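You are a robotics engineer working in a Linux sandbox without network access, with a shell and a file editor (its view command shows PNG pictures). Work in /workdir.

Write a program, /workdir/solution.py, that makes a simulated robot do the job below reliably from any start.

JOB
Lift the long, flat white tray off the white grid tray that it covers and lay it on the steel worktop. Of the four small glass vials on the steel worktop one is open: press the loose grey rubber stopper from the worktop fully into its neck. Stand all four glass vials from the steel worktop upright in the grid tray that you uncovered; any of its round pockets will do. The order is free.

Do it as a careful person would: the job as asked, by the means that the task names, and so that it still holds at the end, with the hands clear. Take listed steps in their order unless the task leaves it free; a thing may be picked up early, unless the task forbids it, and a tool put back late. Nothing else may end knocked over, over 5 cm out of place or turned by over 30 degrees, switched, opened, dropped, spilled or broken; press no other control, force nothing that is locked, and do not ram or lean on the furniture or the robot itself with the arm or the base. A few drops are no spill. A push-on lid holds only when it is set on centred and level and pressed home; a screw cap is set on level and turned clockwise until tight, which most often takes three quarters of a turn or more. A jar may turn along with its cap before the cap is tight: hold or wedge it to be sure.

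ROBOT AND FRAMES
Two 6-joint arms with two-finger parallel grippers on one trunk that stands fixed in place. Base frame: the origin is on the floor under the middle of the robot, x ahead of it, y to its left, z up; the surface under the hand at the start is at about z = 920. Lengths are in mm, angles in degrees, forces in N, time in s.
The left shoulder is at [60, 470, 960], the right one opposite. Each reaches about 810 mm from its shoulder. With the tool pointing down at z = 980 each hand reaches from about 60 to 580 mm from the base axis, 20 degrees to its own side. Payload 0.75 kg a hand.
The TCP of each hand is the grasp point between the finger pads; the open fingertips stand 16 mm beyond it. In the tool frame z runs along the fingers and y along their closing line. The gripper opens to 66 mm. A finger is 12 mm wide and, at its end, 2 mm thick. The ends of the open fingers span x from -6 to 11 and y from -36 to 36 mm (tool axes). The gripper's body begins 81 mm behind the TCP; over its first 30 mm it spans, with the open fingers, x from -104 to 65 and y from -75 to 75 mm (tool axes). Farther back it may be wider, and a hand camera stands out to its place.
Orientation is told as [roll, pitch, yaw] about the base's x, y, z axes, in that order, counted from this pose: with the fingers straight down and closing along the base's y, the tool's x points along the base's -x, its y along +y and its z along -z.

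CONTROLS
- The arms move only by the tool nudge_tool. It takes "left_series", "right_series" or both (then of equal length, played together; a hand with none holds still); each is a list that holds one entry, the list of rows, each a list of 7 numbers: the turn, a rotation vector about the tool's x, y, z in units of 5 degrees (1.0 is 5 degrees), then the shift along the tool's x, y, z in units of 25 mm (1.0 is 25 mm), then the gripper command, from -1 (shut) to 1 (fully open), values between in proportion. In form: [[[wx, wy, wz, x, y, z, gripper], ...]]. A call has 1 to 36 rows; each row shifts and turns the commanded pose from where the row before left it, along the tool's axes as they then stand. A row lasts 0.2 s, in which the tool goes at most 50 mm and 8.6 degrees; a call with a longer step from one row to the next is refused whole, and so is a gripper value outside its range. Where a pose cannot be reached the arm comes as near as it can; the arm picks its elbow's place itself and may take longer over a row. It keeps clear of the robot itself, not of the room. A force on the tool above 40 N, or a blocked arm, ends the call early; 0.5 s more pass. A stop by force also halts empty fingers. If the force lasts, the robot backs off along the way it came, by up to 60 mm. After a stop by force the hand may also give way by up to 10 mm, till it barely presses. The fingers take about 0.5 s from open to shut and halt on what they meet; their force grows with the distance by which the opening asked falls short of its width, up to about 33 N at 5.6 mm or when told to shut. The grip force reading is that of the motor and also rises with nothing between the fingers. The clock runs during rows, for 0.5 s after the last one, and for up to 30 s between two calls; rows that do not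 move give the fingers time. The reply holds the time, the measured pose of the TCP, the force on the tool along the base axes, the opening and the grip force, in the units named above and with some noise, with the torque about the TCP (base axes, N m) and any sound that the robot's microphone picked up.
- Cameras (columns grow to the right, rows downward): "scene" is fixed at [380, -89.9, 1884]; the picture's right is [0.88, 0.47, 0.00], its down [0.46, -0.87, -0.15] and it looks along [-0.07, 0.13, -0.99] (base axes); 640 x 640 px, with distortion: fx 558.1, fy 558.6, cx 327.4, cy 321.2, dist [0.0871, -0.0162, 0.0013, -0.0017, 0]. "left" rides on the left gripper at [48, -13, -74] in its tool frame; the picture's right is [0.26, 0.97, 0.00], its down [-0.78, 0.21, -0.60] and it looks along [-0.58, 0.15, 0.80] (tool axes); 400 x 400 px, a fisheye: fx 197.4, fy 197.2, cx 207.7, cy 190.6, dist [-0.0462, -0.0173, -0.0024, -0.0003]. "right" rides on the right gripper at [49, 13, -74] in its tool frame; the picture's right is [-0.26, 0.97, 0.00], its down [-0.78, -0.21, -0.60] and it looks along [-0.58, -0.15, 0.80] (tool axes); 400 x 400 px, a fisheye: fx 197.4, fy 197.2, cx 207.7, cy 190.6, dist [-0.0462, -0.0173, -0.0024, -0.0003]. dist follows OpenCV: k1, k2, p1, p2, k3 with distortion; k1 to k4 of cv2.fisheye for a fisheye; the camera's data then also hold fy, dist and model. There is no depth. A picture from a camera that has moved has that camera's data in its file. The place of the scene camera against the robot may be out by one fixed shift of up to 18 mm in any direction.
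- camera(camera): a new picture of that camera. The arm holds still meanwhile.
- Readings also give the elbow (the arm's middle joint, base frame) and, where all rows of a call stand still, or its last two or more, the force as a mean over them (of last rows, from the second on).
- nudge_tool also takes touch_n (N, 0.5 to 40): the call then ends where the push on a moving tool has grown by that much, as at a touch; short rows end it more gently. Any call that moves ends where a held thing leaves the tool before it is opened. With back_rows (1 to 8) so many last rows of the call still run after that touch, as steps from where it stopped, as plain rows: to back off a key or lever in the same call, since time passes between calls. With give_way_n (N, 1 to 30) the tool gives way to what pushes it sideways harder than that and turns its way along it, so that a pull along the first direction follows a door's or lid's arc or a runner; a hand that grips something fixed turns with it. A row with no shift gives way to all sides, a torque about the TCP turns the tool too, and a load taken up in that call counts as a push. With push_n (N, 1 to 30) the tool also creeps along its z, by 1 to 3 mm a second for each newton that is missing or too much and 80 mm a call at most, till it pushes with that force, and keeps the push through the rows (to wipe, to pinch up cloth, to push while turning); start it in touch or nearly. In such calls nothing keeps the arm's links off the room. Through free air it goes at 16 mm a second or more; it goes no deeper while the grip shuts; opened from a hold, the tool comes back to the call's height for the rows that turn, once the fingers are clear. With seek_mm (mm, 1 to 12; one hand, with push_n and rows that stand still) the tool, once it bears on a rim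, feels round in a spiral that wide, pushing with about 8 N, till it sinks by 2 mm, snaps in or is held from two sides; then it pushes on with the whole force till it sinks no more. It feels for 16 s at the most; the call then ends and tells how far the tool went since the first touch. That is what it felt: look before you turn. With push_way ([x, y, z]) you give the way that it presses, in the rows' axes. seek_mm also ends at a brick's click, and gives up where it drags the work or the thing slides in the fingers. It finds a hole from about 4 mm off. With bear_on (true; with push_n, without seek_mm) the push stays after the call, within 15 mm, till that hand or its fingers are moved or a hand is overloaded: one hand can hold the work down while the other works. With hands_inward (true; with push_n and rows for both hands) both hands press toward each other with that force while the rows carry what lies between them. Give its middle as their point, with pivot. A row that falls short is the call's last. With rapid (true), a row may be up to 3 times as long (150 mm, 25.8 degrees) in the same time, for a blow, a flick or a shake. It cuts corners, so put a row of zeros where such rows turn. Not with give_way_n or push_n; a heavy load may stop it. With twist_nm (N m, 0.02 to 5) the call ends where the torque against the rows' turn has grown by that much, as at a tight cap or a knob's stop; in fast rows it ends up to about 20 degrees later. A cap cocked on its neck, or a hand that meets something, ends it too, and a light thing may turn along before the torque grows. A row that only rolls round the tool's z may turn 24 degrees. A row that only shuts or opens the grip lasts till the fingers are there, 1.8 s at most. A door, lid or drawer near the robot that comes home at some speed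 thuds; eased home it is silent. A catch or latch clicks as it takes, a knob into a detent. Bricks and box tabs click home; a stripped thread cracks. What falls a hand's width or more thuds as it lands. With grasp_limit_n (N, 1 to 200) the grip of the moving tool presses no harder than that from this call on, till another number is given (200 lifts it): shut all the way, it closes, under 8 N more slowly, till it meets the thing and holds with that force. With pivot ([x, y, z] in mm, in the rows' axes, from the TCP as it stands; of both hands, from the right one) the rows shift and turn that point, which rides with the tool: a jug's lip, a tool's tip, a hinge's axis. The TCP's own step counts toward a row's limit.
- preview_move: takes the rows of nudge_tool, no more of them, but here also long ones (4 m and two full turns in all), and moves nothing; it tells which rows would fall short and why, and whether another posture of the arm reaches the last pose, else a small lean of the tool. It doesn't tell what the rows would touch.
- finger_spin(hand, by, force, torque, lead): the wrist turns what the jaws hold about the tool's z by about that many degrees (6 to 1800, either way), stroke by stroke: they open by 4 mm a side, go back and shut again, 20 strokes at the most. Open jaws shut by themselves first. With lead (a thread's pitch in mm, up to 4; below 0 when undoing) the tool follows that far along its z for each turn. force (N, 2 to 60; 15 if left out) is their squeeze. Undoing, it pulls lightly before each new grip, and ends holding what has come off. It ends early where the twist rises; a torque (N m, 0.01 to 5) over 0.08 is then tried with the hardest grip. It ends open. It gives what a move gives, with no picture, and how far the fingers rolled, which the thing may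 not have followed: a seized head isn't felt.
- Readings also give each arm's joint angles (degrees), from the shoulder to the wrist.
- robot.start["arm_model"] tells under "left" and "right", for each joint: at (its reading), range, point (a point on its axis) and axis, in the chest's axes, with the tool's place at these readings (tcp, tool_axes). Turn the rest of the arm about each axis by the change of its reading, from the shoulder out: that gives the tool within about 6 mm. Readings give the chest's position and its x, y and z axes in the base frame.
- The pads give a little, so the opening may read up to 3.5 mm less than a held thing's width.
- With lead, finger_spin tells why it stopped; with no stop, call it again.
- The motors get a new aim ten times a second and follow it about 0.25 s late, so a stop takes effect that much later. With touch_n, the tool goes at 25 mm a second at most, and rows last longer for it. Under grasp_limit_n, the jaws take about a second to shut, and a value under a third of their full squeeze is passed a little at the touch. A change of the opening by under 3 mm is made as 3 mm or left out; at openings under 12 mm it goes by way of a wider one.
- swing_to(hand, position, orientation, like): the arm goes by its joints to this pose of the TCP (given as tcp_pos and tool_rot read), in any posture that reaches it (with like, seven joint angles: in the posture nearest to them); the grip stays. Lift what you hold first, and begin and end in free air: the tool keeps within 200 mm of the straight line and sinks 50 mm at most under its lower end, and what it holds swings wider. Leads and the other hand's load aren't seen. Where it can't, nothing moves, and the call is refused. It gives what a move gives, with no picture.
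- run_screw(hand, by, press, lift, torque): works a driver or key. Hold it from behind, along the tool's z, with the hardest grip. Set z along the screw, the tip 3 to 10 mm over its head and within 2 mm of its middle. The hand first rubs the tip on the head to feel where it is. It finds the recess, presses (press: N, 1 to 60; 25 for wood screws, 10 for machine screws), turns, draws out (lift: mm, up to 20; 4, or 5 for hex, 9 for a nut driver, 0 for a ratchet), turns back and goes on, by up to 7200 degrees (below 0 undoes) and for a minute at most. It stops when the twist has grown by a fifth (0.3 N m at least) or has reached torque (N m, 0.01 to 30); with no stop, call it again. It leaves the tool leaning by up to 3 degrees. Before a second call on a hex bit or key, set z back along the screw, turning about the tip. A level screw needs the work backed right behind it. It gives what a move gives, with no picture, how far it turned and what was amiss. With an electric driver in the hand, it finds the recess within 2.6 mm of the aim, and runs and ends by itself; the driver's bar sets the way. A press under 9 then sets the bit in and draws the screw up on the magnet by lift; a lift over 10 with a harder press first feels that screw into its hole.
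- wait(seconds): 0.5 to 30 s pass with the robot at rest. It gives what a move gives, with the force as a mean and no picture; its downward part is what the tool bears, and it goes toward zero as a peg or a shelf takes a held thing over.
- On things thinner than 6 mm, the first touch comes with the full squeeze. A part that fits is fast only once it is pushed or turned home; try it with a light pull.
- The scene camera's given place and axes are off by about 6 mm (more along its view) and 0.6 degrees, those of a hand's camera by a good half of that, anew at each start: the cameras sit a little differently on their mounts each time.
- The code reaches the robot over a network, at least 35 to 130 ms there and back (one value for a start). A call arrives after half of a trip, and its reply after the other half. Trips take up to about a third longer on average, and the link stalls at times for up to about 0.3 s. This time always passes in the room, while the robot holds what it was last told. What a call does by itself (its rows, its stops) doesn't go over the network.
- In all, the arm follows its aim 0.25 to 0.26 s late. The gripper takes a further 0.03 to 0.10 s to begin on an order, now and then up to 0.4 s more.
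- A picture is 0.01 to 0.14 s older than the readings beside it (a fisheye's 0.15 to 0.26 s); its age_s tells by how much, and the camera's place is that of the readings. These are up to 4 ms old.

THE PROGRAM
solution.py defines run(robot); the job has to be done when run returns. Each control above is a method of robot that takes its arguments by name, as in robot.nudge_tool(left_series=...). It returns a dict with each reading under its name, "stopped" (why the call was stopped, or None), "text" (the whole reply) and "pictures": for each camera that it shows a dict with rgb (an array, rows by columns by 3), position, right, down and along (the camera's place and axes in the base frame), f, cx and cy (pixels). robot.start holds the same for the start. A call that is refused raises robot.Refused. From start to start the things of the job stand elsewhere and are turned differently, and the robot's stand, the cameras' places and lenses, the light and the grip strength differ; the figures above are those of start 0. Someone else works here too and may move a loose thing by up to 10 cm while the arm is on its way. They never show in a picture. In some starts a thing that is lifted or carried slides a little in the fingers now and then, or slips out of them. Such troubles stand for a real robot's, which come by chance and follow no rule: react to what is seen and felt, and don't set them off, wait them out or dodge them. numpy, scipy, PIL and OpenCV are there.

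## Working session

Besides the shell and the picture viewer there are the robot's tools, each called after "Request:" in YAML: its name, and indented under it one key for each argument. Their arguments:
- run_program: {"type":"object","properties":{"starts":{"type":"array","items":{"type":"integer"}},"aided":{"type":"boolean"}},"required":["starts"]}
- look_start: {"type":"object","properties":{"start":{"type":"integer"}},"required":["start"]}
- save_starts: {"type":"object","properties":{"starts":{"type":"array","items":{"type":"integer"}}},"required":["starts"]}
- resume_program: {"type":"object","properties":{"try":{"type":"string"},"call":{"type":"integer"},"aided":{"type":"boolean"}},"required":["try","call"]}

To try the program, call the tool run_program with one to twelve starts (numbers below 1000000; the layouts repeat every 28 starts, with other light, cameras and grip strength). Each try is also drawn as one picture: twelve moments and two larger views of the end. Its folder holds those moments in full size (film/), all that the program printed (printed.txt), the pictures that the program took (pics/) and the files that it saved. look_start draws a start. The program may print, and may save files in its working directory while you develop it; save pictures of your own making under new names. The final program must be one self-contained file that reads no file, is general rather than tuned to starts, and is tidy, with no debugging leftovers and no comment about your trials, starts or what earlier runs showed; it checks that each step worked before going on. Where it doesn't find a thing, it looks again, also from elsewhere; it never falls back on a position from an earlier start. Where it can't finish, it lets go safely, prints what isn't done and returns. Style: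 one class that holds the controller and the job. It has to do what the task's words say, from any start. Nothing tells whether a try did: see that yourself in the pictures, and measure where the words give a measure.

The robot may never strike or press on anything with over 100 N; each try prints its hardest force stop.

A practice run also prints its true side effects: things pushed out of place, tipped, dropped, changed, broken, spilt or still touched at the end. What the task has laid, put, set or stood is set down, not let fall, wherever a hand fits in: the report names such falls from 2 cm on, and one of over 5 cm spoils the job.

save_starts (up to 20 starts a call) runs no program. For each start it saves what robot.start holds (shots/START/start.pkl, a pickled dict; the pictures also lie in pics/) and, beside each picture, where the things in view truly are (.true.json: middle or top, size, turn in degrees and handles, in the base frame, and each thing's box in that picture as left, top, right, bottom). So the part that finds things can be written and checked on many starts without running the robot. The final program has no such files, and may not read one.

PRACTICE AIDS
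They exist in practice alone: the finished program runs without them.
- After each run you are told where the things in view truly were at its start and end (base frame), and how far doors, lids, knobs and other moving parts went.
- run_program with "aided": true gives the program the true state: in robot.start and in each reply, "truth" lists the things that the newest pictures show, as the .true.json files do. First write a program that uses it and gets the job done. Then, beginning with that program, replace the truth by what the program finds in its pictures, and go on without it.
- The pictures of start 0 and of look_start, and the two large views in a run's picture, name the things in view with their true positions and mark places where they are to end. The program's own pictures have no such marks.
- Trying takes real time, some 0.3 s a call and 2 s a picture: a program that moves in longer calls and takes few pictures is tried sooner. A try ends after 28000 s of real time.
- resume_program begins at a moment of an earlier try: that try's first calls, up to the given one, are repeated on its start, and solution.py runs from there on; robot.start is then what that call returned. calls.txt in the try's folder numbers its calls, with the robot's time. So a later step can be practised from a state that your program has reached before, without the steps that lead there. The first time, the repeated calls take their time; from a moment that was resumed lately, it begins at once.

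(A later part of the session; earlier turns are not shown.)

```bash
cd /workdir && cat src/20_eyes.py src/30_things.py
```

```text
    # ---------------------------------------------------------------- pictures

    def look(self, arm=None):
        """A new picture from this arm's camera, or from above, with the camera's true pose."""
        name = arm.hand if arm else "scene"
        picture = self.robot.camera(camera=name)["pictures"][name]
        gray = picture["rgb"].astype(np.float32).mean(axis=2)
        view = SimpleNamespace(picture=picture, arm=arm, pose=self.camera_pose(picture),
                               gray=cv2.GaussianBlur(gray, (0, 0), 0.6), clear=np.ones_like(gray))
        if arm:
            view.angles = self.read_angles(arm, view.pose @ np.linalg.inv(arm.camera))
            view.opening = self.reading[f"{name}_gripper_width"]
            view.tool = self.forward(arm, view.angles + arm.offsets)[0]
            view.pose = view.tool @ arm.mount
            view.clear = self.clear_part(view)
        else:
            view.pose = self.scene_correction @ view.pose
        slope = cv2.Sobel(view.gray, -1, 1, 0, scale=0.125) + 1j * cv2.Sobel(view.gray, -1, 0, 1, scale=0.125)
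        grain = slope ** 2 / (np.abs(slope) ** 2 + FAINT_EDGE ** 2) * view.clear
        view.grain = np.dstack([grain.real, grain.imag]).astype(np.float32)
        return view

    def project(self, view, points, pose=None):
        """The pixels of these points as complex numbers, column + 1j * row."""
        pose = view.pose if pose is None else pose
        local = (points - pose[:3, 3]) @ pose[:3, :3]
        across, depth = local[..., 0] + 1j * local[..., 1], local[..., 2]
        lens = view.picture
        k = lens["dist"]
        if lens["model"] == "fisheye":
            radius = np.abs(across) + 1e-9
            angle = np.minimum(np.arctan2(radius, depth), 1.5)
            flat = across / radius * angle * np.polyval([*k[3::-1], 1], angle ** 2)
        else:
            flat = across / depth
            square, skew = np.abs(flat) ** 2, k[3] + 1j * k[2]
            flat = flat * np.polyval([k[4], k[1], k[0], 1], square) + 2 * skew * square + np.conj(skew) * flat ** 2
        return lens["f"] * flat.real + lens["cx"] + 1j * (lens["fy"] * flat.imag + lens["cy"])

    @staticmethod
    def sample(image, pixels):
        """The image's values at these pixels, 0 outside it."""
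        count = pixels.size
        table = np.resize(pixels.astype(np.complex64), (count // 1024 + 1, 1024))
        values = cv2.remap(image, table.view(np.float32).reshape(-1, 1024, 2), None, cv2.INTER_LINEAR)
        return values.reshape(table.size, -1)[:count].reshape(pixels.shape + image.shape[2:])

    def clear_part(self, view):
        """1 where a hand's picture shows the room, 0 on the fingers and outside the lens."""
        clear = np.zeros_like(view.gray)
        cv2.circle(clear, (round(view.picture["cx"]), round(view.picture["cy"])), 192, 1, -1)
        for side in (-1, 1):
            for near, far in zip(FINGER[:-1], FINGER[1:]):
                corners = self.finger_corners(np.array([near, far]), view.opening, side)
                pixels = self.project(view, corners.reshape(-1, 3), view.arm.mount)
                hull = cv2.convexHull(np.round(np.c_[pixels.real, pixels.imag]).astype(np.int32))
                cv2.fillConvexPoly(clear, hull, 0)
        return cv2.erode(clear, np.ones((3, 3)))

    @staticmethod
    def finger_corners(sections, opening, side):
        """The corners, in the tool frame, of these cross-sections of one finger."""
        corners = np.stack([sections[:, [x, y, 0]] for x in (1, 2) for y in (3, 4)], axis=1)
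        return (corners + [0, opening / 2, 0]) * [1, side, 1]

    # ---------------------------------------------------------------- outlines

    @staticmethod
    def arc(radius, height, count, first=0, last=360):
        """Short strokes (count x 2 ends x 3) along a level circle, counter-clockwise."""
        angles = np.radians(first + (last - first) * (np.arange(count) + 0.5) / count)[:, None] + [-0.02, 0.02]
        return np.stack([radius * np.cos(angles), radius * np.sin(angles), np.full_like(angles, height)], axis=-1)

    @staticmethod
    def line(start, end, count):
        """Short strokes (count x 2 ends x 3) along a straight line."""
        shares = ((np.arange(count) + 0.5) / count)[:, None, None] + np.array([[-0.005], [0.005]])
        return np.asarray(start, float) + shares * np.subtract(end, start)

    def likeness(self, view, strokes):
        """How well edges in the picture run along each of these strokes, from -1 to 1."""
        ends = self.project(view, strokes)
        way = ends[..., 1] - ends[..., 0]
        way = (way / (np.abs(way) + 1e-9)) ** 2
        grain = self.sample(view.grain, ends.mean(axis=-1))
        return -grain[..., 0] * way.real - grain[..., 1] * way.imag

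    def snap(self, view, ends, reach, mask):
        """The edge next to each projected stroke that is brighter on the stroke's right."""
        way = ends[:, 1] - ends[:, 0]
        middles, normals = ends.mean(axis=1), 1j * way / np.abs(way)
        steps = np.arange(-reach - 1, reach + 1.01, 0.25)
        pixels = middles[:, None] + steps * normals[:, None]
        profile = self.sample(view.gray, pixels)
        rise = profile[:, 4:] - profile[:, :-4]
        best = rise[:, 2:-2].argmax(axis=1) + 2
        before, peak, after = (rise[np.arange(len(rise)), best + step] for step in (-2, 0, 2))
        offset = steps[best + 2] + np.clip(0.25 * (before - after) / (before - 2 * peak + after - 1e-6), -0.5, 0.5)
        found = (peak > 6) & (peak >= before) & (peak >= after) & (self.sample(mask, pixels).min(axis=1) > 0.5)
        return middles + offset * normals, normals, found

    def fit_edges(self, view, ends_at, spread, reaches, mask=None):
        """Fit the numbers, expected within `spread` of 0, from which `ends_at` projects an outline.

        Gives the numbers and which strokes then lie on an edge.
        """
        spread = np.r_[spread, 0.4]
        scaled = np.zeros(len(spread))
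        for reach in reaches:
            edges, normals, found = self.snap(view, ends_at((scaled * spread)[:-1]), reach,
                                              view.clear if mask is None else mask)

            def misses(trial):
                *numbers, blur = trial * spread
                return ((ends_at(np.array(numbers)).mean(axis=1) - edges) / normals).real + blur

            for _ in range(3):
                miss = misses(scaled)
                slopes = np.stack([misses(scaled + step) - miss for step in 1e-3 * np.eye(len(spread))], axis=1) * 1e3
                weights = found / (1 + (miss / (reach / 3)) ** 2) / 0.3
                scaled -= np.linalg.solve(slopes.T * weights @ slopes + np.eye(len(spread)),
                                          slopes.T @ (weights * miss) + scaled)
        return (scaled * spread)[:-1], found & (np.abs(misses(scaled)) < 0.7)

    def nudged(self, pose, change, about):
        """`pose` turned about a point by change[3:] (radians) and shifted by change[:3]."""
        turn = self.turn(change[3:])
        return self.pose(about + turn @ (pose[:3, 3] - about) + change[:3], turn @ pose[:3, :3])

    # ---------------------------------------------------------------- the grid and calibration

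    def spot_grid(self, view, near, span, tilts, yaws):
        """Search the picture for the pattern of pockets; gives the grid's pose as it appears."""
        pitch, best = 2.5, (0.0, None)
        xs, ys = (np.arange(-half - 125, half + 125, pitch) for half in span)
        plane = np.stack(np.meshgrid(xs, ys, [0.0], indexing="ij"), axis=-1)[:, :, 0]
        within = (np.abs(plane[..., :2]) <= span).all(axis=-1)
        reachable = self.apply(near, plane)[..., 0] < WORK_AREA[0][1]
        radii = np.hypot(*np.mgrid[-8:9, -8:9]) * pitch
        for tilt in [(0, 0, 0, a, b, 0) for a in np.radians(tilts) for b in np.radians(tilts)]:
            frame = self.nudged(near, np.array(tilt), near[:3, 3])
            pixels = self.project(view, self.apply(frame, plane))
            top = np.log(self.sample(view.gray, pixels) + 10)
            around = cv2.erode(cv2.dilate(top, np.ones((3, 3))), np.uint8(np.abs(radii - 16.3) < 1.3))
            pocket = np.clip(around - cv2.dilate(top, np.uint8(radii < 7)), 0, 0.1) * 10
            pocket *= reachable & (self.sample(view.clear, pixels) > 0.5)
            for yaw in np.radians(yaws):
                pattern = np.zeros((101, 101), np.float32)
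                cells = np.round(POCKETS @ self.turn(yaw * UP).T / pitch).astype(int) + 50
                pattern[cells[:, 0], cells[:, 1]] = 1
                score = cv2.filter2D(cv2.GaussianBlur(pocket, (0, 0), 1), -1, pattern) * within
                cell = np.unravel_index(score.argmax(), score.shape)
                if score[cell] > best[0]:
                    best = score[cell], frame @ self.pose(plane[cell], self.turn(yaw * UP))
        return best[1]

    def fit_grid(self, view, guess, reaches=(6, 4, 3, 2, 1.5)):
        """The grid's pose as it appears in this picture, from the rims of its pockets, or None."""
        if guess is None:
            return None
        rims = (POCKETS[:, None, None] + self.arc(POCKET_RADIUS, 0, 20)).reshape(-1, 2, 3)
        change, on_edge = self.fit_edges(
            view, lambda c: self.project(view, self.apply(self.nudged(guess, c, guess[:3, 3]), rims)),
            [5, 5, 5] + [0.05 if view.arm else 0.01] * 3, reaches)
        view.pockets = on_edge.reshape(len(POCKETS), -1).mean(axis=1)
        return self.nudged(guess, change, guess[:3, 3]) if (view.pockets > 0.5).sum() >= 7 else None

    def finger_edges(self, opening):
        """Strokes along the fingers' outlines as a hand camera sees them, bright side right."""
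        corners = np.array([[-18, 4.6, -30], [-2.8, 0.5, 12], [0.3, 0.07, 16.7], [5.6, 0.07, 16.7],
                            [8.9, 3.7, 14], [13, 12.1, -6]]) + [0, opening / 2, 0]
        strokes = np.vstack([self.line(*corners[i:i + 2], count) for i, count in ((0, 15), (2, 4), (4, 11))])
        return np.vstack([strokes[:, ::-1], strokes * [1, -1, 1]])

    def calibrate_mount(self, arm, views):
        """Find where the camera sits on the hand, from its fingers at several openings."""
        strokes = [self.finger_edges(view.opening) for view in views]
        shifts = np.stack(np.meshgrid(*[np.arange(-14, 14.1, 1.0)] * 3), axis=-1).reshape(-1, 3)
        score = -0.002 * (shifts ** 2).sum(axis=1)
        for view, edges in zip(views, strokes):
            ends = self.project(view, edges[::2] - shifts[:, None, None], arm.camera)
            side = 2j * np.exp(1j * np.angle(ends[..., 1] - ends[..., 0]))
            bright, dark = (self.sample(view.gray, ends[..., 0] + sign * side) for sign in (1, -1))
            score += np.clip((bright - dark) / 60, -0.5, 1).sum(axis=1)
        start = self.shifted(arm.camera, shifts[score.argmax()])
        changes = []
        for view, edges in zip(views, strokes):
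            change, on_edge = self.fit_edges(
                view, lambda c: self.project(view, edges, self.nudged(start, c, FINGERTIPS)),
                [2, 2, 2, 0.003, 0.003, 0.003], (3, 2, 1.5), mask=np.ones_like(view.gray))
            if min(on_edge[:30].sum(), on_edge[30:].sum()) >= 15:
                changes.append(change)
        if changes:
            arm.mount = arm.mount_by_fingers = self.nudged(start, np.median(changes, axis=0), FINGERTIPS)
        return bool(changes)

    def calibrate(self):
        """Fit the grid's pose, the joints' offsets and the cameras' mounts to all sightings."""
        arms = list(self.arms.values())
        spread = np.r_[np.radians([0.8, 0.5, 0.5, 3, 3, 3]), 0.3, 0.3, 0.3, np.radians([0.35] * 3)]

        def misses(numbers):
            self.grid = self.pose([*numbers[:2], GRID_TOP + numbers[2]], self.turn(numbers[3] * UP))
            result = [[numbers[2] / 1.5], numbers[4:]]
            for arm, errors in zip(arms, numbers[4:].reshape(2, 12) * spread):
                arm.offsets, arm.mount = errors[:6], self.nudged(arm.mount_by_fingers, errors[6:], FINGERTIPS)
                for angles, camera in arm.sightings:
                    tool = self.forward(arm, angles + arm.offsets)[0]
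                    error = np.linalg.inv(tool) @ self.grid @ camera @ np.linalg.inv(arm.mount)
                    result += [(self.apply(error, [0, 0, 80]) - [0, 0, 80]) / 0.5,
                               self.turn_vector(error[:3, :3]) / np.radians(0.25)]
            return np.concatenate(result)

        guess = np.r_[self.grid[:2, 3], 0, self.turn_vector(self.grid[:3, :3])[2], np.zeros(24)]
        best = optimize.least_squares(misses, guess, loss="soft_l1", f_scale=2, ftol=1e-4,
                                      x_scale=[1, 1, 1, 0.003] + [1] * 24)
        return misses(best.x)[25:]

    # ---------------------------------------------------------------- vials and the stopper

    def shape(self, kind):
        """The outline of a round thing whose foot is the origin and whose x points at the camera."""
        if kind == STOPPER:
            return self.flange(STOPPER_HEIGHT)
        radius = VIAL_RADIUS
        parts = [self.arc(radius - 0.3, 0.8, 10, -90, 90), self.arc(radius, 34, 2, 90, 130),
                 self.arc(radius, 34, 2, 230, 270), self.line([0, radius, 33], [0, radius, 2], 5),
                 self.line([0, -radius, 2], [0, -radius, 33], 5)]
        if kind == OPEN:
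            return np.vstack(parts + [self.arc(10, VIAL_HEIGHT - 1, 14), self.arc(6.3, VIAL_HEIGHT, 10)])
        return np.vstack(parts + [self.flange(VIAL_HEIGHT + FLANGE)])

    def flange(self, top):
        return np.vstack([self.arc(STOPPER_RADIUS, top - FLANGE + 0.5, 12, -90, 90),
                          self.arc(STOPPER_RADIUS, top - 0.3, 12, 90, 270)])

    @staticmethod
    def facing(view, strokes, feet, axes=UP):
        """These strokes set on each foot and axis, and turned towards the camera."""
        across = np.cross(axes, view.pose[:3, 3] - feet)
        across /= np.linalg.norm(across, axis=-1, keepdims=True)
        frames = np.stack(np.broadcast_arrays(np.cross(across, axes), across, axes), axis=-2)
        points = strokes.reshape(-1, 3) @ frames + feet[..., None, :]
        return points.reshape(points.shape[:-2] + strokes.shape)

    def rate(self, view, kind, feet, axes=UP):
        """How well a thing of this kind on each foot agrees with the picture."""
        return self.likeness(view, self.facing(view, self.shape(kind), feet, axes)).mean(axis=-1)

    @staticmethod
    def lattice(centre, span, pitch):
        """Level points at this pitch within `span` (x and y) of the centre."""
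        xs, ys = (np.arange(-(half // pitch), half // pitch + 1) * pitch for half in np.broadcast_to(span, 2))
        return centre + np.stack(np.meshgrid(xs, ys, [0.0], indexing="ij"), axis=-1)[:, :, 0]

    def outside(self, pose, half, points):
        """How far these points lie outside a rectangle, seen from above."""
        return (np.abs(self.apply(np.linalg.inv(pose), points)[..., :2]) - half).max(axis=-1)

    def measure(self, view, kind, foot, span):
        """The best foot for this kind of thing within `span` of `foot`, and how well it fits."""
        for reach, pitch in ((span, 0.6), (0.75, 0.15)):
            feet = self.lattice(foot, reach, pitch).reshape(-1, 3)
            scores = self.rate(view, kind, feet)
            foot = feet[scores.argmax()]
        return foot, scores.max()

    def find_things(self, view, centre, span):
        """The vials and loose stoppers that stand on the worktop within `span` of the centre."""
        feet = self.lattice(np.r_[centre[:2], self.worktop], span, 1.2 if view.arm else 1.5)
        free = (self.outside(self.grid, GRID_HALF, feet) > 6) & (feet[..., 0] < WORK_AREA[0][1])
        if self.tray is not None:
            free &= self.outside(self.tray, TRAY_HALF, feet) > 6
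        feet, found = feet[free], []
        batches = np.array_split(feet, len(feet) // 2000 + 1)
        scores = {kind: np.concatenate([self.rate(view, kind, batch) for batch in batches]) for kind in KINDS}
        for kinds in ((OPEN, CLOSED), (STOPPER,)):
            while len(feet):
                kind = max(kinds, key=lambda name: scores[name].max())
                foot, score = feet[scores[kind].argmax()], scores[kind].max()
                if score < 0.5:
                    break
                found.append(SimpleNamespace(kind=kind, foot=foot, score=score, pocket=None))
                for other in KINDS:
                    scores[other][np.linalg.norm(feet - foot, axis=1) < 21] = 0
        return found

    # ---------------------------------------------------------------- the white tray

    def tray_outline(self):
        strokes = []
        for inset, z in ((0, TRAY_HEIGHT), (TRAY_RIM, TRAY_HEIGHT), (20, 11)):
            x, y = TRAY_HALF - inset
            for sign in (-1, 1):
                strokes += [self.line([sign * x, 10 - y, z], [sign * x, y - 10, z], 10),
                            self.line([8 - x, sign * y, z], [x - 8, sign * y, z], 5)]
        return np.vstack(strokes)

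    def find_tray(self, view, near, span, turns):
        """The best pose of the tray's foot within `span` and `turns` degrees of `near`, and its fit."""
        outline = self.tray_outline()
        for reach, pitch, turn, step in ((span, 2.5, turns, 1.5), (2.5, 0.8, 1.0, 0.5)):
            feet, best = self.lattice(near[:3, 3], reach, pitch).reshape(-1, 3), (-1.0, near)
            for yaw in np.radians(np.arange(-turn, turn + 0.01, step)):
                axes = self.turn(yaw * UP) @ near[:3, :3]
                scores = self.likeness(view, feet[:, None, None] + outline @ axes.T).mean(axis=-1)
                if scores.max() > best[0]:
                    best = scores.max(), self.pose(feet[scores.argmax()], axes)
            near = best[1]
        return near, best[0]
```

```bash
cd /workdir && cat src/40_plan.py src/50_job.py
```

```text
    # ---------------------------------------------------------------- planning

    def hand_points(self, opening):
        """Points all over the fingers, the camera and the front of the gripper's body."""
        depths = np.linspace(FINGER[0, 0], FINGER[-1, 0], 10)
        sections = np.transpose([np.interp(-depths, -FINGER[:, 0], column) for column in FINGER.T])
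        fingers = [self.finger_corners(sections, opening, side).reshape(-1, 3) for side in (-1, 1)]
        body = [[x, y, -81] for x in np.linspace(-104, 65, 7) for y in np.linspace(-75, 75, 7)]
        return np.vstack([*fingers, body, [[x, y, -71] for x in (38, 65) for y in (-26, 0, 26)]])

    def clearance(self, points, but=None):
        """The least distance of each set of points from the worktop and all on it but one thing."""
        z = points[..., 2]
        gaps = [z - self.worktop, np.maximum(self.outside(self.grid, GRID_HALF, points), z - self.grid[2, 3])]
        if self.tray is not None and but is not self.tray:
            gaps.append(np.maximum(self.outside(self.tray, TRAY_HALF, points), z - self.tray[2, 3] - TRAY_HEIGHT))
        for thing in self.things:
            if thing is not but:
                beside = np.linalg.norm(points[..., :2] - thing.foot[:2], axis=-1) - VIAL_RADIUS
                gaps.append(np.maximum(beside, z - thing.foot[2] - HEIGHT[thing.kind]))
        return np.min(gaps, axis=(0, -1))

    def postures(self, arm, point, lean, points, but):
        """Ways to bring the fingertips to a point, best first: (cost, pose) each."""
        found = []
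        for swing in np.arange(-90, 91, 15) * (1.0 if lean <= 10 else 0.6):
            pose = self.tool_pose(point, self.bearing(arm, point) + swing, lean, FINGERTIPS)
            stretch = np.linalg.norm(self.apply(pose, WRIST_CENTRE) - arm.points[SHOULDER])
            if stretch < ARM_LENGTH:
                room = self.clearance(self.apply(pose, points), but)
                if room > 2.5:
                    cost = 0.1 * abs(swing) + 0.5 * max(0, stretch - 570) + 0.3 * max(0, 14 - room) ** 2
                    found.append((cost, pose))
        return sorted(found, key=lambda entry: entry[0])

    def pocket_floor(self, pocket, grid=None):
        return self.apply(self.grid if grid is None else grid, POCKETS[pocket] - POCKET_DEPTH * UP)

    def carry_height(self, thing, start, end):
        """The least height at which a vial's foot passes clear of everything on a straight way."""
        way = np.linspace(start, end, 30)
        for height in self.grid[2, 3] + np.array([12, 33]):
            way[:, 2] = height
            others = [other for other in self.things if other is not thing
                      and other.foot[2] + HEIGHT[other.kind] > height - 8]
            if all(np.linalg.norm(way[:, :2] - other.foot[:2], axis=1).min() > 44 for other in others):
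                return height
        return self.grid[2, 3] + 45

    def plan_stowing(self, vial):
        """The arm, the grasp and the pocket that suit this vial best."""
        taken = [thing.foot for thing in self.things if thing.pocket is not None]
        points, plans = self.hand_points(AROUND[vial.kind]), []
        for arm in self.arms.values():
            for lean in range(0, 56, 5):
                grasps = self.postures(arm, vial.foot + GRIP[vial.kind] * UP, lean, points, vial)
                if not grasps or (plans and lean > min(plan.cost for plan in plans)):
                    continue
                for pocket in range(len(POCKETS)):
                    floor = self.pocket_floor(pocket)
                    nearest = min([np.linalg.norm((floor - foot)[:2]) for foot in taken], default=np.inf)
                    places = self.postures(arm, floor + GRIP[vial.kind] * UP, lean, points, vial) if nearest > 20 else []
                    if places:
                        height = self.carry_height(vial, vial.foot, floor)
                        cost = (lean + grasps[0][0] + places[0][0] + 0.3 * max(0, 60 - nearest)
                                + 0.5 * (height - self.grid[2, 3] - 12) + 0.02 * np.linalg.norm(floor - vial.foot))
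                        plans.append(SimpleNamespace(cost=cost, arm=arm, grasp=grasps[0][1], place=places[0][1],
                                                     pocket=pocket, height=height))
        return self.cheapest(plans)

    def plan_stoppering(self, stopper, vial):
        """The arm and the poses that suit taking the stopper to the vial's mouth best."""
        points, plans = self.hand_points(AROUND[STOPPER]), []
        for arm in self.arms.values():
            for lean in range(0, 56, 5):
                grasps = self.postures(arm, stopper.foot + GRIP[STOPPER] * UP, lean, points, stopper)
                places = self.postures(arm, vial.foot + VIAL_HEIGHT * UP, lean, points, vial)
                if grasps and places:
                    plans.append(SimpleNamespace(cost=lean + grasps[0][0] + places[0][0], arm=arm,
                                                 grasp=grasps[0][1], place=places[0][1]))
        return self.cheapest(plans)

    def plan_visit(self, thing, point):
        """The arm and the pose that suit bringing the empty fingertips to a point on a thing best."""
        points = self.hand_points(AROUND[thing.kind])
        return self.cheapest([SimpleNamespace(cost=lean + cost, arm=arm, lean=lean, grasp=pose, place=pose)
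                              for arm in self.arms.values() for lean in range(0, 56, 5)
                              for cost, pose in self.postures(arm, point, lean, points, thing)])

    def cheapest(self, plans):
        for plan in sorted(plans, key=lambda plan: plan.cost):
            if all(self.solve(plan.arm, pose) is not None for pose in (plan.grasp, plan.place)):
                return plan
        raise Setback("neither arm has a free way to do the next step")

    def plan_uncovering(self, view):
        """The arm, the pinch on the tray's long wall, and a bare part of the worktop for the tray."""
        plans, footprint = [], self.lattice(np.zeros(3), TRAY_HALF + 25, 3).reshape(-1, 3)
        footprint = footprint[self.outside(np.eye(4), TRAY_HALF, footprint) < 25]
        pinches = []
        for side in (-1, 1):
            for heading in (-90, 90):
                for lean in range(0, 41, 10):
                    pinch = self.tool_pose([side * (TRAY_HALF[0] - TRAY_RIM / 2), 0, GRIP[TRAY]], heading, lean, FINGERTIPS)
                    pinches.append((lean, self.nudged(pinch, np.array([0, 0, 0, 0, side * FINGER_TAPER, 0]),
                                                      self.apply(pinch, FINGERTIPS))))
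        for along in np.r_[-460:-299:20, 300:461:20]:
            for across in (-70, -35, 0, 35):
                spot = self.grid @ self.pose([across, along, self.worktop - self.grid[2, 3]], np.eye(3))
                grain = self.sample(view.grain, self.project(view, self.apply(spot, footprint)))
                clutter = (np.linalg.norm(grain, axis=-1) > 0.6).mean()
                room = min([self.outside(spot, TRAY_HALF, thing.foot) for thing in self.things], default=np.inf)
                way = [self.between(self.tray, spot, share) for share in np.linspace(0, 1, 15)]
                passes = all(self.outside(pose, TRAY_HALF, thing.foot) > 30 for pose in way
                             for thing in self.things if thing.kind != STOPPER)
                cost = 3000 * clutter + 0.02 * abs(along) + 0.5 * max(0, 110 - room) + (0 if passes else 40)
                if room > 35:
                    plans += [SimpleNamespace(cost=cost + 0.5 * lean, arm=arm, pinch=pinch, grasp=self.tray @ pinch,
                                              place=spot @ pinch, spot=spot, clutter=clutter,
                                              height=self.grid[2, 3] + (16 if passes else 42))
                              for arm in self.arms.values() for lean, pinch in pinches]
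        return self.cheapest(plans)

    # ---------------------------------------------------------------- getting ready

    def locate_grid(self):
        """Find the grid from above and, once its true pose is known, correct that camera by it."""
        view = self.look()
        near = self.pose([*np.mean(WORK_AREA, axis=1), GRID_TOP], np.eye(3))
        seen = self.fit_grid(view, self.spot_grid(view, near, np.ptp(WORK_AREA, axis=1) / 2, [0], np.arange(-88, 90, 4)),
                             (2, 1.5, 1.5))
        if seen is None:
            raise Setback("the grid tray was not found")
        if self.grid is None:
            self.grid = self.pose([*seen[:2, 3], GRID_TOP], self.turn(self.turn_vector(seen[:3, :3])[2] * UP))
        correction = self.grid @ np.linalg.inv(seen)
        self.scene_correction, view.pose = correction @ self.scene_correction, correction @ view.pose
        return view

    def calibrate_camera(self, arm):
        """Look at the fingers against the bright worktop, at a few openings."""
        towards = self.grid[:3, 3] - arm.points[SHOULDER]
        spot = arm.points[SHOULDER] + towards * min(0.7, 460 / np.linalg.norm(towards))
        spot[2] = TRAVEL_HEIGHT + 30
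        self.travel(arm, self.solve(arm, self.tool_pose(spot, self.bearing(arm, spot), 0, FINGERTIPS)))
        views = []
        for opening in (66, 50, 36):
            self.grip(arm, opening)
            views.append(self.look(arm))
        if not self.calibrate_mount(arm, views):
            raise Setback(f"the {arm.hand} camera did not find its fingers")

    def calibrate_arm(self, arm):
        """Look at the grid from several sides, and fit the arm and its camera to what is seen."""
        if arm.mount_by_fingers is arm.camera:
            self.calibrate_camera(arm)
        arm.opening = FULL_OPENING
        for swing, lean, distance in VIEWPOINTS:
            centre = self.grid[:3, 3]
            poses = (self.tool_pose(centre, self.bearing(arm, centre) + swing, more, (15, 0, distance))
                     for more in range(lean, 56, 5))
            angles = next((angles for angles in (self.solve(arm, pose) for pose in poses) if angles is not None), None)
            if angles is not None:
                self.travel(arm, angles)
                self.sight_grid(self.look(arm))
        if len(arm.sightings) < 3:
            raise Setback(f"the {arm.hand} camera did not find the grid tray")

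    def sight_grid(self, view):
        """Fit the grid in a hand's picture and add that to the calibration; False if it isn't seen."""
        arm = view.arm
        span = 15 if len(arm.sightings) >= 3 else 30 if arm.sightings else 70
        seen = self.fit_grid(view, self.spot_grid(view, self.grid, (span, span), np.arange(-6, 7, 3), np.arange(-8, 9, 2)))
        if seen is not None:
            arm.sightings.append((view.angles, np.linalg.inv(seen) @ view.pose))
            before = self.grid
            self.calibrate()
            self.follow_grid(self.grid @ np.linalg.inv(before))
        return seen is not None

    def follow_grid(self, change):
        """Move what was measured against the grid along with a better estimate of its pose."""
        self.scene_correction = change @ self.scene_correction
        self.tray = None if self.tray is None else change @ self.tray
        for thing in self.things:
            thing.foot = self.apply(change, thing.foot)

    def survey(self):
        """With the hands drawn back, see from above where the tray and the loose things are."""
        self.park()
        view = self.locate_grid()
        self.covered = (view.pockets > 0.5).sum() < 22 - len(self.stowed())
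        if self.tray is None or self.covered:
            self.tray, score = self.find_tray(view, self.grid if self.tray is None else self.tray, 120, 15)
            print("tray", self.tray[:3, 3], score, (view.pockets > 0.5).sum())  # dbg
        self.things = self.stowed() + self.find_things(view, np.mean(WORK_AREA, axis=1), np.ptp(WORK_AREA, axis=1) / 2)
        return view

    def stowed(self):
        return [thing for thing in self.things if thing.pocket is not None]

    # ---------------------------------------------------------------- handling

    def hover(self, arm, pose, height):
        """Go to where lowering the fingertips by `height` gives this pose."""
        angles = self.solve(arm, pose)
        if angles is None:
            raise Setback("a pose is out of reach")
        goal = self.at_height(arm, angles, FINGERTIPS, self.apply(pose, FINGERTIPS)[2] + height)
        now, then = self.where(arm), self.forward(arm, goal)[0]
        if arm.load or np.linalg.norm((now - then)[:2, 3]) < 25:
            self.carry(arm, then, 22 if arm.load else 12)
        else:
            self.travel(arm, goal)

    def set_down(self, arm, local, target, tolerance=0.5):
        self.line_up(arm, local, target, tolerance)
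        return self.go_to_height(arm, local, target[2])

    def remeasure(self, arm, thing, span):
        """Take a thing's place from a close look at it."""
        foot, score = self.measure(self.look(arm), thing.kind, thing.foot, span)
        print("measured", thing.kind, foot - thing.foot, round(score, 2))  # dbg
        if score < 0.35:
            raise Setback(f"the {thing.kind} is not where it was")
        thing.foot = foot

    def take(self, arm, thing, grasp):
        """Grip a vial or the stopper; the fingers go by close looks at it."""
        arm.opening, planned = AROUND[thing.kind], thing.foot
        for above, span in ((45, 12), (14, 4)):
            self.hover(arm, self.shifted(grasp, thing.foot - planned), HEIGHT[thing.kind] - GRIP[thing.kind] + above)
            self.remeasure(arm, thing, span)
        grasp, foot = self.shifted(grasp, thing.foot - planned), thing.foot
        if self.set_down(arm, FINGERTIPS, self.apply(grasp, FINGERTIPS)) > 3:
            raise Setback(f"the fingers did not get round the {thing.kind}")
        self.remeasure(arm, thing, 3)
        self.close_on(arm, thing.kind, foot, grasp)
        arm.load.foot[1] = 0

    def close_on(self, arm, kind, foot, grasp):
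        self.grip(arm, *np.linspace(AROUND[kind], SQUEEZE[kind], 5)[1:])
        arm.load = SimpleNamespace(kind=kind, grasp=grasp, foot=self.apply(np.linalg.inv(self.where(arm)), foot))
        print("width", self.width(arm), arm.load.foot)  # dbg
        self.check_hold(arm)
        self.look(arm)  # dbg

    def holds(self, arm):
        return arm.load is not None and 1.8 < self.width(arm) - SQUEEZE[arm.load.kind] < 15

    def check_hold(self, arm):
        if not self.holds(arm):
            raise Setback(f"the {arm.load.kind} is not in the fingers")

    def ferry(self, arm, place, height):
        """Carry the load, with its foot at this height, to where lowering it gives the pose `place`."""
        self.go_to_height(arm, arm.load.foot, height, 2)
        self.check_hold(arm)
        self.look(arm)  # dbg
        self.hover(arm, place, height - self.apply(place, arm.load.foot)[2])
        self.check_hold(arm)

    def insert(self, arm, mouth, depth):
        """Lower the load's foot into a hole. Where it lands on the rim, try nearer and farther."""
        ahead = self.where(arm)[:3, 0] * [-1, -1, 0]
        for shift in (0, -2.4, 2.4, -4.8, 4.8):
            self.go_to_height(arm, arm.load.foot, mouth[2] + 8, 2)
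            self.check_hold(arm)
            self.line_up(arm, arm.load.foot, mouth + shift * ahead / np.linalg.norm(ahead))
            above = self.go_to_height(arm, arm.load.foot, mouth[2] - depth)
            print("insert", shift, round(depth, 1), round(above, 1), self.apply(self.where(arm), arm.load.foot) - mouth)  # dbg
            self.look(arm)  # dbg
            self.check_hold(arm)
            if above < depth / 2:
                return
            arm.load.foot -= max(0, above - depth) * self.where(arm)[2, :3]
        raise Setback(f"the {arm.load.kind} did not go in")

    def release(self, arm):
        """Open the fingers, gently at first, and draw them up."""
        if arm.load:
            self.grip(arm, *np.linspace(self.width(arm), AROUND[arm.load.kind], 4)[1:])
            arm.load = None
        if self.apply(self.where(arm), FINGERTIPS)[2] < TRAVEL_HEIGHT - 15:
            self.go_to_height(arm, FINGERTIPS, TRAVEL_HEIGHT - 15, 5)

    def let_go(self, arm):
        """After a setback: put back what the hand still holds, and get it clear."""
        self.relax(arm)
        if self.holds(arm):
            home = self.apply(arm.load.grasp, arm.load.foot)[2]
            self.ferry(arm, arm.load.grasp, max(home + 15, self.apply(self.where(arm), arm.load.foot)[2] + 15))
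            self.go_to_height(arm, arm.load.foot, home)
        self.release(arm)

    # ---------------------------------------------------------------- the steps

    def uncover_grid(self, view):
        plan = self.plan_uncovering(view)
        arm = plan.arm
        if len(arm.sightings) < 3:
            return self.calibrate_arm(arm)
        arm.opening = AROUND[TRAY]
        self.hover(arm, plan.grasp, 40)
        self.check_tray(arm)
        self.hover(arm, plan.grasp, 18)
        self.check_tray(arm)
        self.set_down(arm, FINGERTIPS, self.apply(plan.grasp, FINGERTIPS), 0.8)
        self.check_tray(arm)
        self.close_on(arm, TRAY, self.tray[:3, 3], plan.grasp)
        place = plan.spot @ np.linalg.inv(self.tray) @ self.where(arm)
        self.ferry(arm, place, plan.height)
        self.look(arm)  # dbg
        above = self.go_to_height(arm, arm.load.foot, self.worktop)
        print("tray above", above, plan.spot[:3, 3], plan.clutter)  # dbg
        self.look(arm)  # dbg
        self.tray = plan.spot
        self.release(arm)

    def check_tray(self, arm):
        seen, score = self.find_tray(self.look(arm), self.tray, 5, 1.5)
        print("tray check", (seen - self.tray)[:3, 3], round(score, 2))  # dbg
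        if score < 0.3:
            raise Setback("the white tray is not where it was")

    def stow(self, vial):
        plan = self.plan_stowing(vial)
        arm, floor = plan.arm, self.pocket_floor(plan.pocket)
        if len(arm.sightings) < 3:
            return self.calibrate_arm(arm)
        print("stow", vial.kind, vial.foot, arm.hand, plan.pocket, round(plan.cost))  # dbg
        self.take(arm, vial, plan.grasp)
        foot = arm.load.foot
        self.ferry(arm, self.shifted(plan.place, floor - self.apply(plan.place, foot)), plan.height)
        floor = self.look_at_pocket(arm, plan.pocket)[1]
        self.insert(arm, floor + POCKET_DEPTH * UP, POCKET_DEPTH / 2)
        above = self.go_to_height(arm, foot, floor[2])
        print("above floor", round(above, 1))  # dbg
        self.release(arm)
        view, floor = self.look_at_pocket(arm, plan.pocket)
        foot, score = self.measure(view, vial.kind, floor, 2)
        print("stowed", foot - floor, round(score, 2))  # dbg
        if score < 0.35:
            raise Setback("the vial does not stand in its pocket")
        vial.pocket, vial.foot = plan.pocket, self.pocket_floor(plan.pocket)

    def look_at_pocket(self, arm, pocket):
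        """A hand's picture, and the middle of the pocket's floor by the pockets that it shows."""
        view = self.look(arm)
        floor = self.pocket_floor(pocket, self.fit_grid(view, self.grid))
        print("pocket", floor - self.pocket_floor(pocket), (view.pockets > .5).sum())  # dbg
        return view, floor

    def insert_stopper(self, stopper, vial):
        plan = self.plan_stoppering(stopper, vial)
        arm, lip = plan.arm, vial.foot + VIAL_HEIGHT * UP
        if len(arm.sightings) < 3:
            return self.calibrate_arm(arm)
        print("stopper", stopper.foot, arm.hand, round(plan.cost))  # dbg
        self.take(arm, stopper, plan.grasp)
        self.ferry(arm, self.shifted(plan.place, lip - self.apply(plan.place, arm.load.foot)), lip[2] + 24)
        view, floor = self.look_at_pocket(arm, vial.pocket)
        foot, score = self.measure(view, OPEN, floor, 2)
        print("vial", foot - floor, round(score, 2))  # dbg
        if score < 0.3:
            raise Setback("the open vial is not in its pocket")
        self.insert(arm, foot + VIAL_HEIGHT * UP, (plan.place[:3, :3] @ (FINGERTIPS - arm.load.foot))[2])
        self.release(arm)
        vial.kind = CLOSED
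        self.unpressed = vial

    def press_stopper(self, vial):
        """Press with the shut fingertips until the stopper snaps home."""
        top = (HEIGHT[CLOSED] + PROUD) * UP
        plan = self.plan_visit(vial, vial.foot + top)
        arm, tip = plan.arm, FINGERTIPS + [min(4.5, 0.45 * plan.lean), 0, 0]
        arm.opening = AROUND[STOPPER]
        self.hover(arm, self.shifted(plan.place, vial.foot + top - self.apply(plan.place, tip)), 16)
        view, floor = self.look_at_pocket(arm, vial.pocket)
        foot, score = self.measure(view, CLOSED, floor + PROUD * UP, 2.5)
        print("rests", foot - floor, round(score, 2))  # dbg
        self.grip(arm, 0)
        self.set_down(arm, tip, foot + (HEIGHT[CLOSED] + 1) * UP)
        outward = (foot - arm.points[SHOULDER]) * [1, 1, 0]
        way = self.forward(arm, arm.aim)[0][:3, :3].T @ (-UP - 0.12 * outward / np.linalg.norm(outward))
        for force in (22, 26, 30):
            if not self.snapped:
                self.send(arm, [arm.aim] * 6, push_n=force, push_way=way.tolist())
                print("press", force, self.snapped, self.apply(self.where(arm), tip) - foot)  # dbg
        self.relax(arm)
        self.release(arm)
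        if not self.snapped:
            raise Setback("the stopper did not snap home")
        self.unpressed = None

    def step(self):
        """Look, and do the next thing that is left; False if nothing is."""
        view = self.survey()
        loose = [thing for thing in self.things if thing.pocket is None]
        vials = [thing for thing in loose if thing.kind != STOPPER]
        opened = [thing for thing in self.things if thing.kind == OPEN]
        if self.covered:
            self.uncover_grid(view)
        elif vials:
            self.stow(min(vials, key=lambda vial: (vial.kind != OPEN, np.linalg.norm(vial.foot - self.grid[:3, 3]))))
        elif opened and loose:
            self.insert_stopper(loose[0], opened[0])
        elif self.unpressed:
            self.press_stopper(self.unpressed)
        else:
            return False
        return True

    def work(self):
        self.unpressed = None
        for arm in self.arms.values():
            self.relax(arm)
        setbacks = 0
        while setbacks < 5:
            try:
                if not self.step():
                    break
            except (Setback, self.robot.Refused) as setback:
                setbacks += 1
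                print("Setback:", setback)
                self.look()  # dbg
                for arm in self.arms.values():
                    self.let_go(arm)
```

```bash
cd /workdir && cat dev/harness.py dev/aided.py dev/mkres.py dev/off.py dev/ds_scene.py dev/build.sh dev/lint.py; cat /tmp/exp_job.py; ls runs shots | head -80
```

```text
import pickle, time, traceback
class Logged:
    def __init__(s, robot):
        s.r = robot; s.start = robot.start; s.Refused = robot.Refused; s.log = [('start', {}, dict(robot.start))]
    def __getattr__(s, name):
        def f(**k):
            o = getattr(s.r, name)(**k); s.log.append((name, k, dict(o)))
            if o.get('stopped'): print('STOPPED', len(s.log) - 1, o['stopped'])
            return o
        return f
    def save(s): pickle.dump(s.log, open('log.pkl', 'wb'))
def state_of(J):
    import copy
    return copy.deepcopy(dict(grid=J.grid, tray=J.tray, things=J.things, scene=J.scene_correction,
        arms={h: {k: getattr(a, k) for k in ('mount', 'mount_by_fingers', 'offsets', 'slack', 'sightings', 'opening')} for h, a in J.arms.items()}))
def restore(J, S):
    J.grid, J.tray, J.things, J.scene_correction = S['grid'], S['tray'], S['things'], S['scene']
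    for h, a in J.arms.items():
        for k, v in S['arms'][h].items(): setattr(a, k, v)
class Dev(VialJob):
    def look(self, arm=None):
        v = super().look(arm); log = self.robot.log
        log[-1][2]['state'] = state_of(self); log[-1][2]['by'] = [f.name for f in traceback.extract_stack()[-3:-1]]
        return v
def run(robot):
    np.set_printoptions(precision=2, suppress=True, linewidth=220, sign=' ')
    r = Logged(robot)
    try: experiment(r)
    except Exception as e: print('CRASH',repr(e),[(f.name,f.lineno) for f in traceback.extract_tb(e.__traceback__)[-4:]])
    finally: r.save()
class Aided(Dev):
    def find_things(self, view, centre, span):
        out=[]; T=self.robot.log[-1][2]['truth']
        for t in T:
            if 'centre' not in t: continue
            k={'glass vial':OPEN,'stoppered vial':CLOSED,'rubber stopper':STOPPER}.get(t['name'])
            if 'grid' in t['name'] and abs(t['centre'][0]-self.grid[0,3])<60: G=np.array(t['centre'])
            if k and t['foot_top_z'][0]<925 and t.get('tilt',0)<20: out.append(SimpleNamespace(kind=k,foot=np.r_[t['centre'][:2],self.worktop],pocket=None))
            elif k and t.get('tilt',0)>=20: print('TIPPED',t['name'],t['centre'],t['tilt'])
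        for t in out: t.foot[:2]+=self.grid[:2,3]-G[:2]
        return out
    def calibrate_arm(self,arm):
        super().calibrate_arm(arm); r=self.calibrate()
        print('cal',arm.hand,len(arm.sightings),np.degrees(arm.offsets),self.grid[:3,3],'res',np.abs(r).max().round(1),(arm.mount-arm.camera)[:3,3])
# usage: mkres.py run call  -> /tmp/res.py with resumed(robot, cls)
import sys,pickle,base64,zlib,numpy as np
run,call=sys.argv[1],int(sys.argv[2])
L=pickle.load(open(f'/workdir/runs/{run}/log.pkl','rb'))
off=L[0][2].get('_offset',0)
st=dict(L[0][2].get('_first',L[0][2])); st['pictures']={c:{k:v for k,v in p.items() if k!='rgb'} for c,p in st['pictures'].items()}; st.pop('truth',None)
S=[o['state'] for n,k,o in L[:call-off+1] if 'state' in o][-1]
b=base64.b64encode(zlib.compress(pickle.dumps((st,S)))).decode()
open('/tmp/res.py','w').write(f'''
import base64,zlib
def resumed(robot,cls):
    st,S=pickle.loads(zlib.decompress(base64.b64decode("{b}")))
    J=cls(SimpleNamespace(start=st)); J.robot=robot; restore(J,S)
    robot.log[0]=('start',{{}},dict(st,_offset={call},_first=st))
    J.reading=robot.wait(seconds=0.5)
    for a in J.arms.values(): J.relax(a)
    return J
''')
import sys,os,pickle,time,json,glob,numpy as np,cv2
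sys.path.insert(0,'/workdir/dev')
from mont import mont
from geo import truth,start
src=''.join(open(f).read() for f in sorted(glob.glob('/workdir/src/[0-8]*.py')))
open('/tmp/joined.py','w').write(src)
exec(compile(src,'/tmp/joined.py','exec'))
np.set_printoptions(precision=2,suppress=True,linewidth=220,sign=' ')
class Fake:
    def __init__(s,st): s.start=st; s.cur=st
    def camera(s,camera): return s.cur
def load(run): return pickle.load(open(f'/workdir/runs/{run}/log.pkl','rb'))
def replay(J,L,i):
    n,k,o=L[i]
    for j in range(i,-1,-1):
        if 'left_tcp_pos' in L[j][2]: J.reading=L[j][2]; break
    J.robot.cur=o
    return J.look(J.arms.get(k['camera']))
def show(view,pix=(),sc=2,crop=None,mask=False,gamma=1.,label=None):
    im=view.picture['rgb'][:,:,::-1].copy()
    if gamma!=1: im=(255*(im/255.)**gamma).astype(np.uint8)
    if mask: im[view.clear<.5,2]=120
    x0=y0=0
    if crop is not None:
        x0,y0,x1,y1=[int(v) for v in crop]; im=cv2.copyMakeBorder(im,200,200,200,200,0)[y0+200:y1+200,x0+200:x1+200]
    im=cv2.resize(im,None,fx=sc,fy=sc,interpolation=cv2.INTER_CUBIC)
    for P,col in zip(pix,[(0,0,255),(0,255,0),(255,128,0),(0,255,255)]*9):
        for p in np.ravel(P): cv2.circle(im,(int(((p.real-x0+.5)*sc-.5)*4),int(((p.imag-y0+.5)*sc-.5)*4)),4,col,-1,shift=2)
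    if label is not None: cv2.putText(im,str(label),(3,14),0,0.5,(0,255,255),1)
    return im
def true_things(T):
    out=[]
    for t in T:
        if 'centre' not in t: continue
        if t['name']=='glass vial': out.append((OPEN,np.array(t['centre'][:2])))
        if t['name']=='stoppered vial': out.append((CLOSED,np.array(t['centre'][:2])))
        if t['name']=='rubber stopper' and t['centre'][2]<940: out.append((STOPPER,np.array(t['centre'][:2])))
    return out
def scene_job(i):
    st=start(i); J=VialJob(Fake(st)); G=np.array([t for t in truth(i) if 'grid' in t['name']][0]['centre'])+[0,0,14]
    v=J.look(); g=J.fit_grid(v,J.spot_grid(v,J.pose([450,50,GRID_TOP],np.eye(3)),(250,450),[0],[-4,0,4]),(2,1.5,1.5))
    J.grid=J.pose(G,np.eye(3)); J.scene_correction=J.grid@np.linalg.inv(g); return J,J.look()
def set_state(J,S):
    J.grid,J.tray,J.things,J.scene_correction=S['grid'],S['tray'],S['things'],S['scene']
    for h,a in J.arms.items():
        for kk,vv in S['arms'][h].items(): setattr(a,kk,vv)
def views(run,by=None):
    L=load(run); J=VialJob(Fake(L[0][2]))
    for i,(n,k,o) in enumerate(L):
        if n=='camera' and (by is None or o['by'][-1] in by):
            set_state(J,o['state']); yield i,J,replay(J,L,i),o
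def commands(L,J,hand):
    a=J.arms[hand]; cmd=None
    for i,(n,k,o) in enumerate(L):
        if 'left_tcp_pos' in o: J.reading=o
        if n=='swing_to' and k['hand']==hand:
            cmd=J.pose(k['position'],Rotation.from_euler('xyz',k['orientation'],degrees=True).as_matrix()*[-1,1,-1])
        elif n=='nudge_tool' and hand+'_series' in k:
            for r in k[hand+'_series'][0]: cmd=cmd@J.pose(np.array(r[3:6])*25,J.turn(np.radians(r[:3])*5))
        else: continue
        q=J.read_angles(a); yield i,k,o,np.degrees(q),np.degrees(J.inverse(a,cmd,q))
exec(open('/workdir/dev/off.py').read())
SC=[]
for i in range(28):
    J,v=scene_job(i); J.fit_grid(v,J.grid,(1.5,)); SC.append(dict(run=f's{i}',i=0,v=v,grid=J.grid,T=[t for t in truth(i) if 'centre' in t],parked=False))
for run in sorted(os.listdir('runs')):
    if run<'014' or not os.path.exists(f'runs/{run}/log.pkl'): continue
    L=load(run)
    if '_offset' in L[0][2]: continue
    for i,J,v,o in views(run,['locate_grid']):
        if 'truth' not in o: break
        T=[t for t in o['truth'] if 'centre' in t]; G=[t for t in T if t['name']=='side grid tray'][0]
        M=J.pose(np.array(G['centre'])+[0,0,14],J.turn(np.radians(G['yaw']+90)*UP))
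        g=J.fit_grid(v,J.spot_grid(v,M,(40,40),[0],np.arange(-4,5,2)),(2,1.5,1.5))
        if g is None: print('nofit',run,i); continue
        v.pose=M@np.linalg.inv(g)@v.pose
        SC.append(dict(run=run,i=i,v=v,grid=M,T=T,parked=True))
pickle.dump(SC,open('/tmp/scene.pkl','wb')); print(len(SC))
cd /workdir; touch /tmp/res.py; (cat src/00_head.py; echo; cat src/[1-8]*.py dev/harness.py dev/aided.py /tmp/res.py /tmp/exp.py) > solution.py; python3 -c "import solution"; python3 dev/lint.py solution.py
import ast,sys,builtins,re
src=open(sys.argv[1]).read(); T=ast.parse(src)
have={n.name for n in ast.walk(T) if isinstance(n,ast.FunctionDef)}|{n.attr for n in ast.walk(T) if isinstance(n,ast.Attribute) and isinstance(n.ctx,ast.Store)}
for n in ast.walk(T):
    if isinstance(n,ast.Attribute) and isinstance(n.value,ast.Name) and n.value.id=='self' and n.attr not in have: print('no attr',n.attr,n.lineno)
G=set(dir(builtins))
def bound(node):
    s=set()
    for n in ast.walk(node):
        if isinstance(n,ast.Name) and isinstance(n.ctx,ast.Store): s.add(n.id)
        elif isinstance(n,ast.arg): s.add(n.arg)
        elif isinstance(n,(ast.FunctionDef,ast.ClassDef)): s.add(n.name)
        elif isinstance(n,ast.alias): s.add((n.asname or n.name).split('.')[0])
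        elif isinstance(n,ast.ExceptHandler) and n.name: s.add(n.name)
    return s
for n in T.body: G|={n.name} if isinstance(n,(ast.FunctionDef,ast.ClassDef)) else bound(n)
fs=[f for n in T.body for f in (n.body if isinstance(n,ast.ClassDef) else [n]) if isinstance(f,ast.FunctionDef)]
for f in fs:
    B=bound(f)
    for n in ast.walk(f):
        if isinstance(n,ast.Name) and n.id not in B|G: print('no name',n.id,f.name)
if len(sys.argv)>2:
    for name in sorted((G-set(dir(builtins)))|{f.name for f in fs}):
        if len(re.findall(r'\b'+name+r'\b',src))<2 and name not in('run','__init__'): print('unused',name)
    for f in fs:
        st={n.id for n in ast.walk(f) if isinstance(n,ast.Name) and isinstance(n.ctx,ast.Store)}|{n.arg for n in ast.walk(f) if isinstance(n,ast.arg)}; ld={n.id for n in ast.walk(f) if isinstance(n,ast.Name) and isinstance(n.ctx,ast.Load)}
        if st-ld-{'_'}: print('unused in',f.name,st-ld-{'_'})
    for i,l in enumerate(src.split('\n')):
        if len(l)>120: print('long',i+1,len(l))
def experiment(robot):
    import sys,io,contextlib
    buf=io.StringIO()
    try:
        with contextlib.redirect_stdout(buf): Aided(robot).work()
    finally:
        open('out.txt','w').write(buf.getvalue())
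        print('\n'.join(l[:150] for l in buf.getvalue().split('\n') if l.startswith(('Setback','STOPPED','TIPPED','Not done'))))
runs:
003_start3
004_start3
005_start3
006_start3
007_start3
008_start3
009_start3
010_start3
011_start3
012_start3
013_start3
014_start3
015_start3
016_start3
017_start3
018_start3
019_start3
021_start1
022_start10
022_start12
022_start14
022_start19
022_start5
022_start8
023_start12

shots:
0
1
10
11
12
13
14
15
16
17
18
19
2
20
21
22
23
24
25
26
27
3
4
5
6
7
8
9
```

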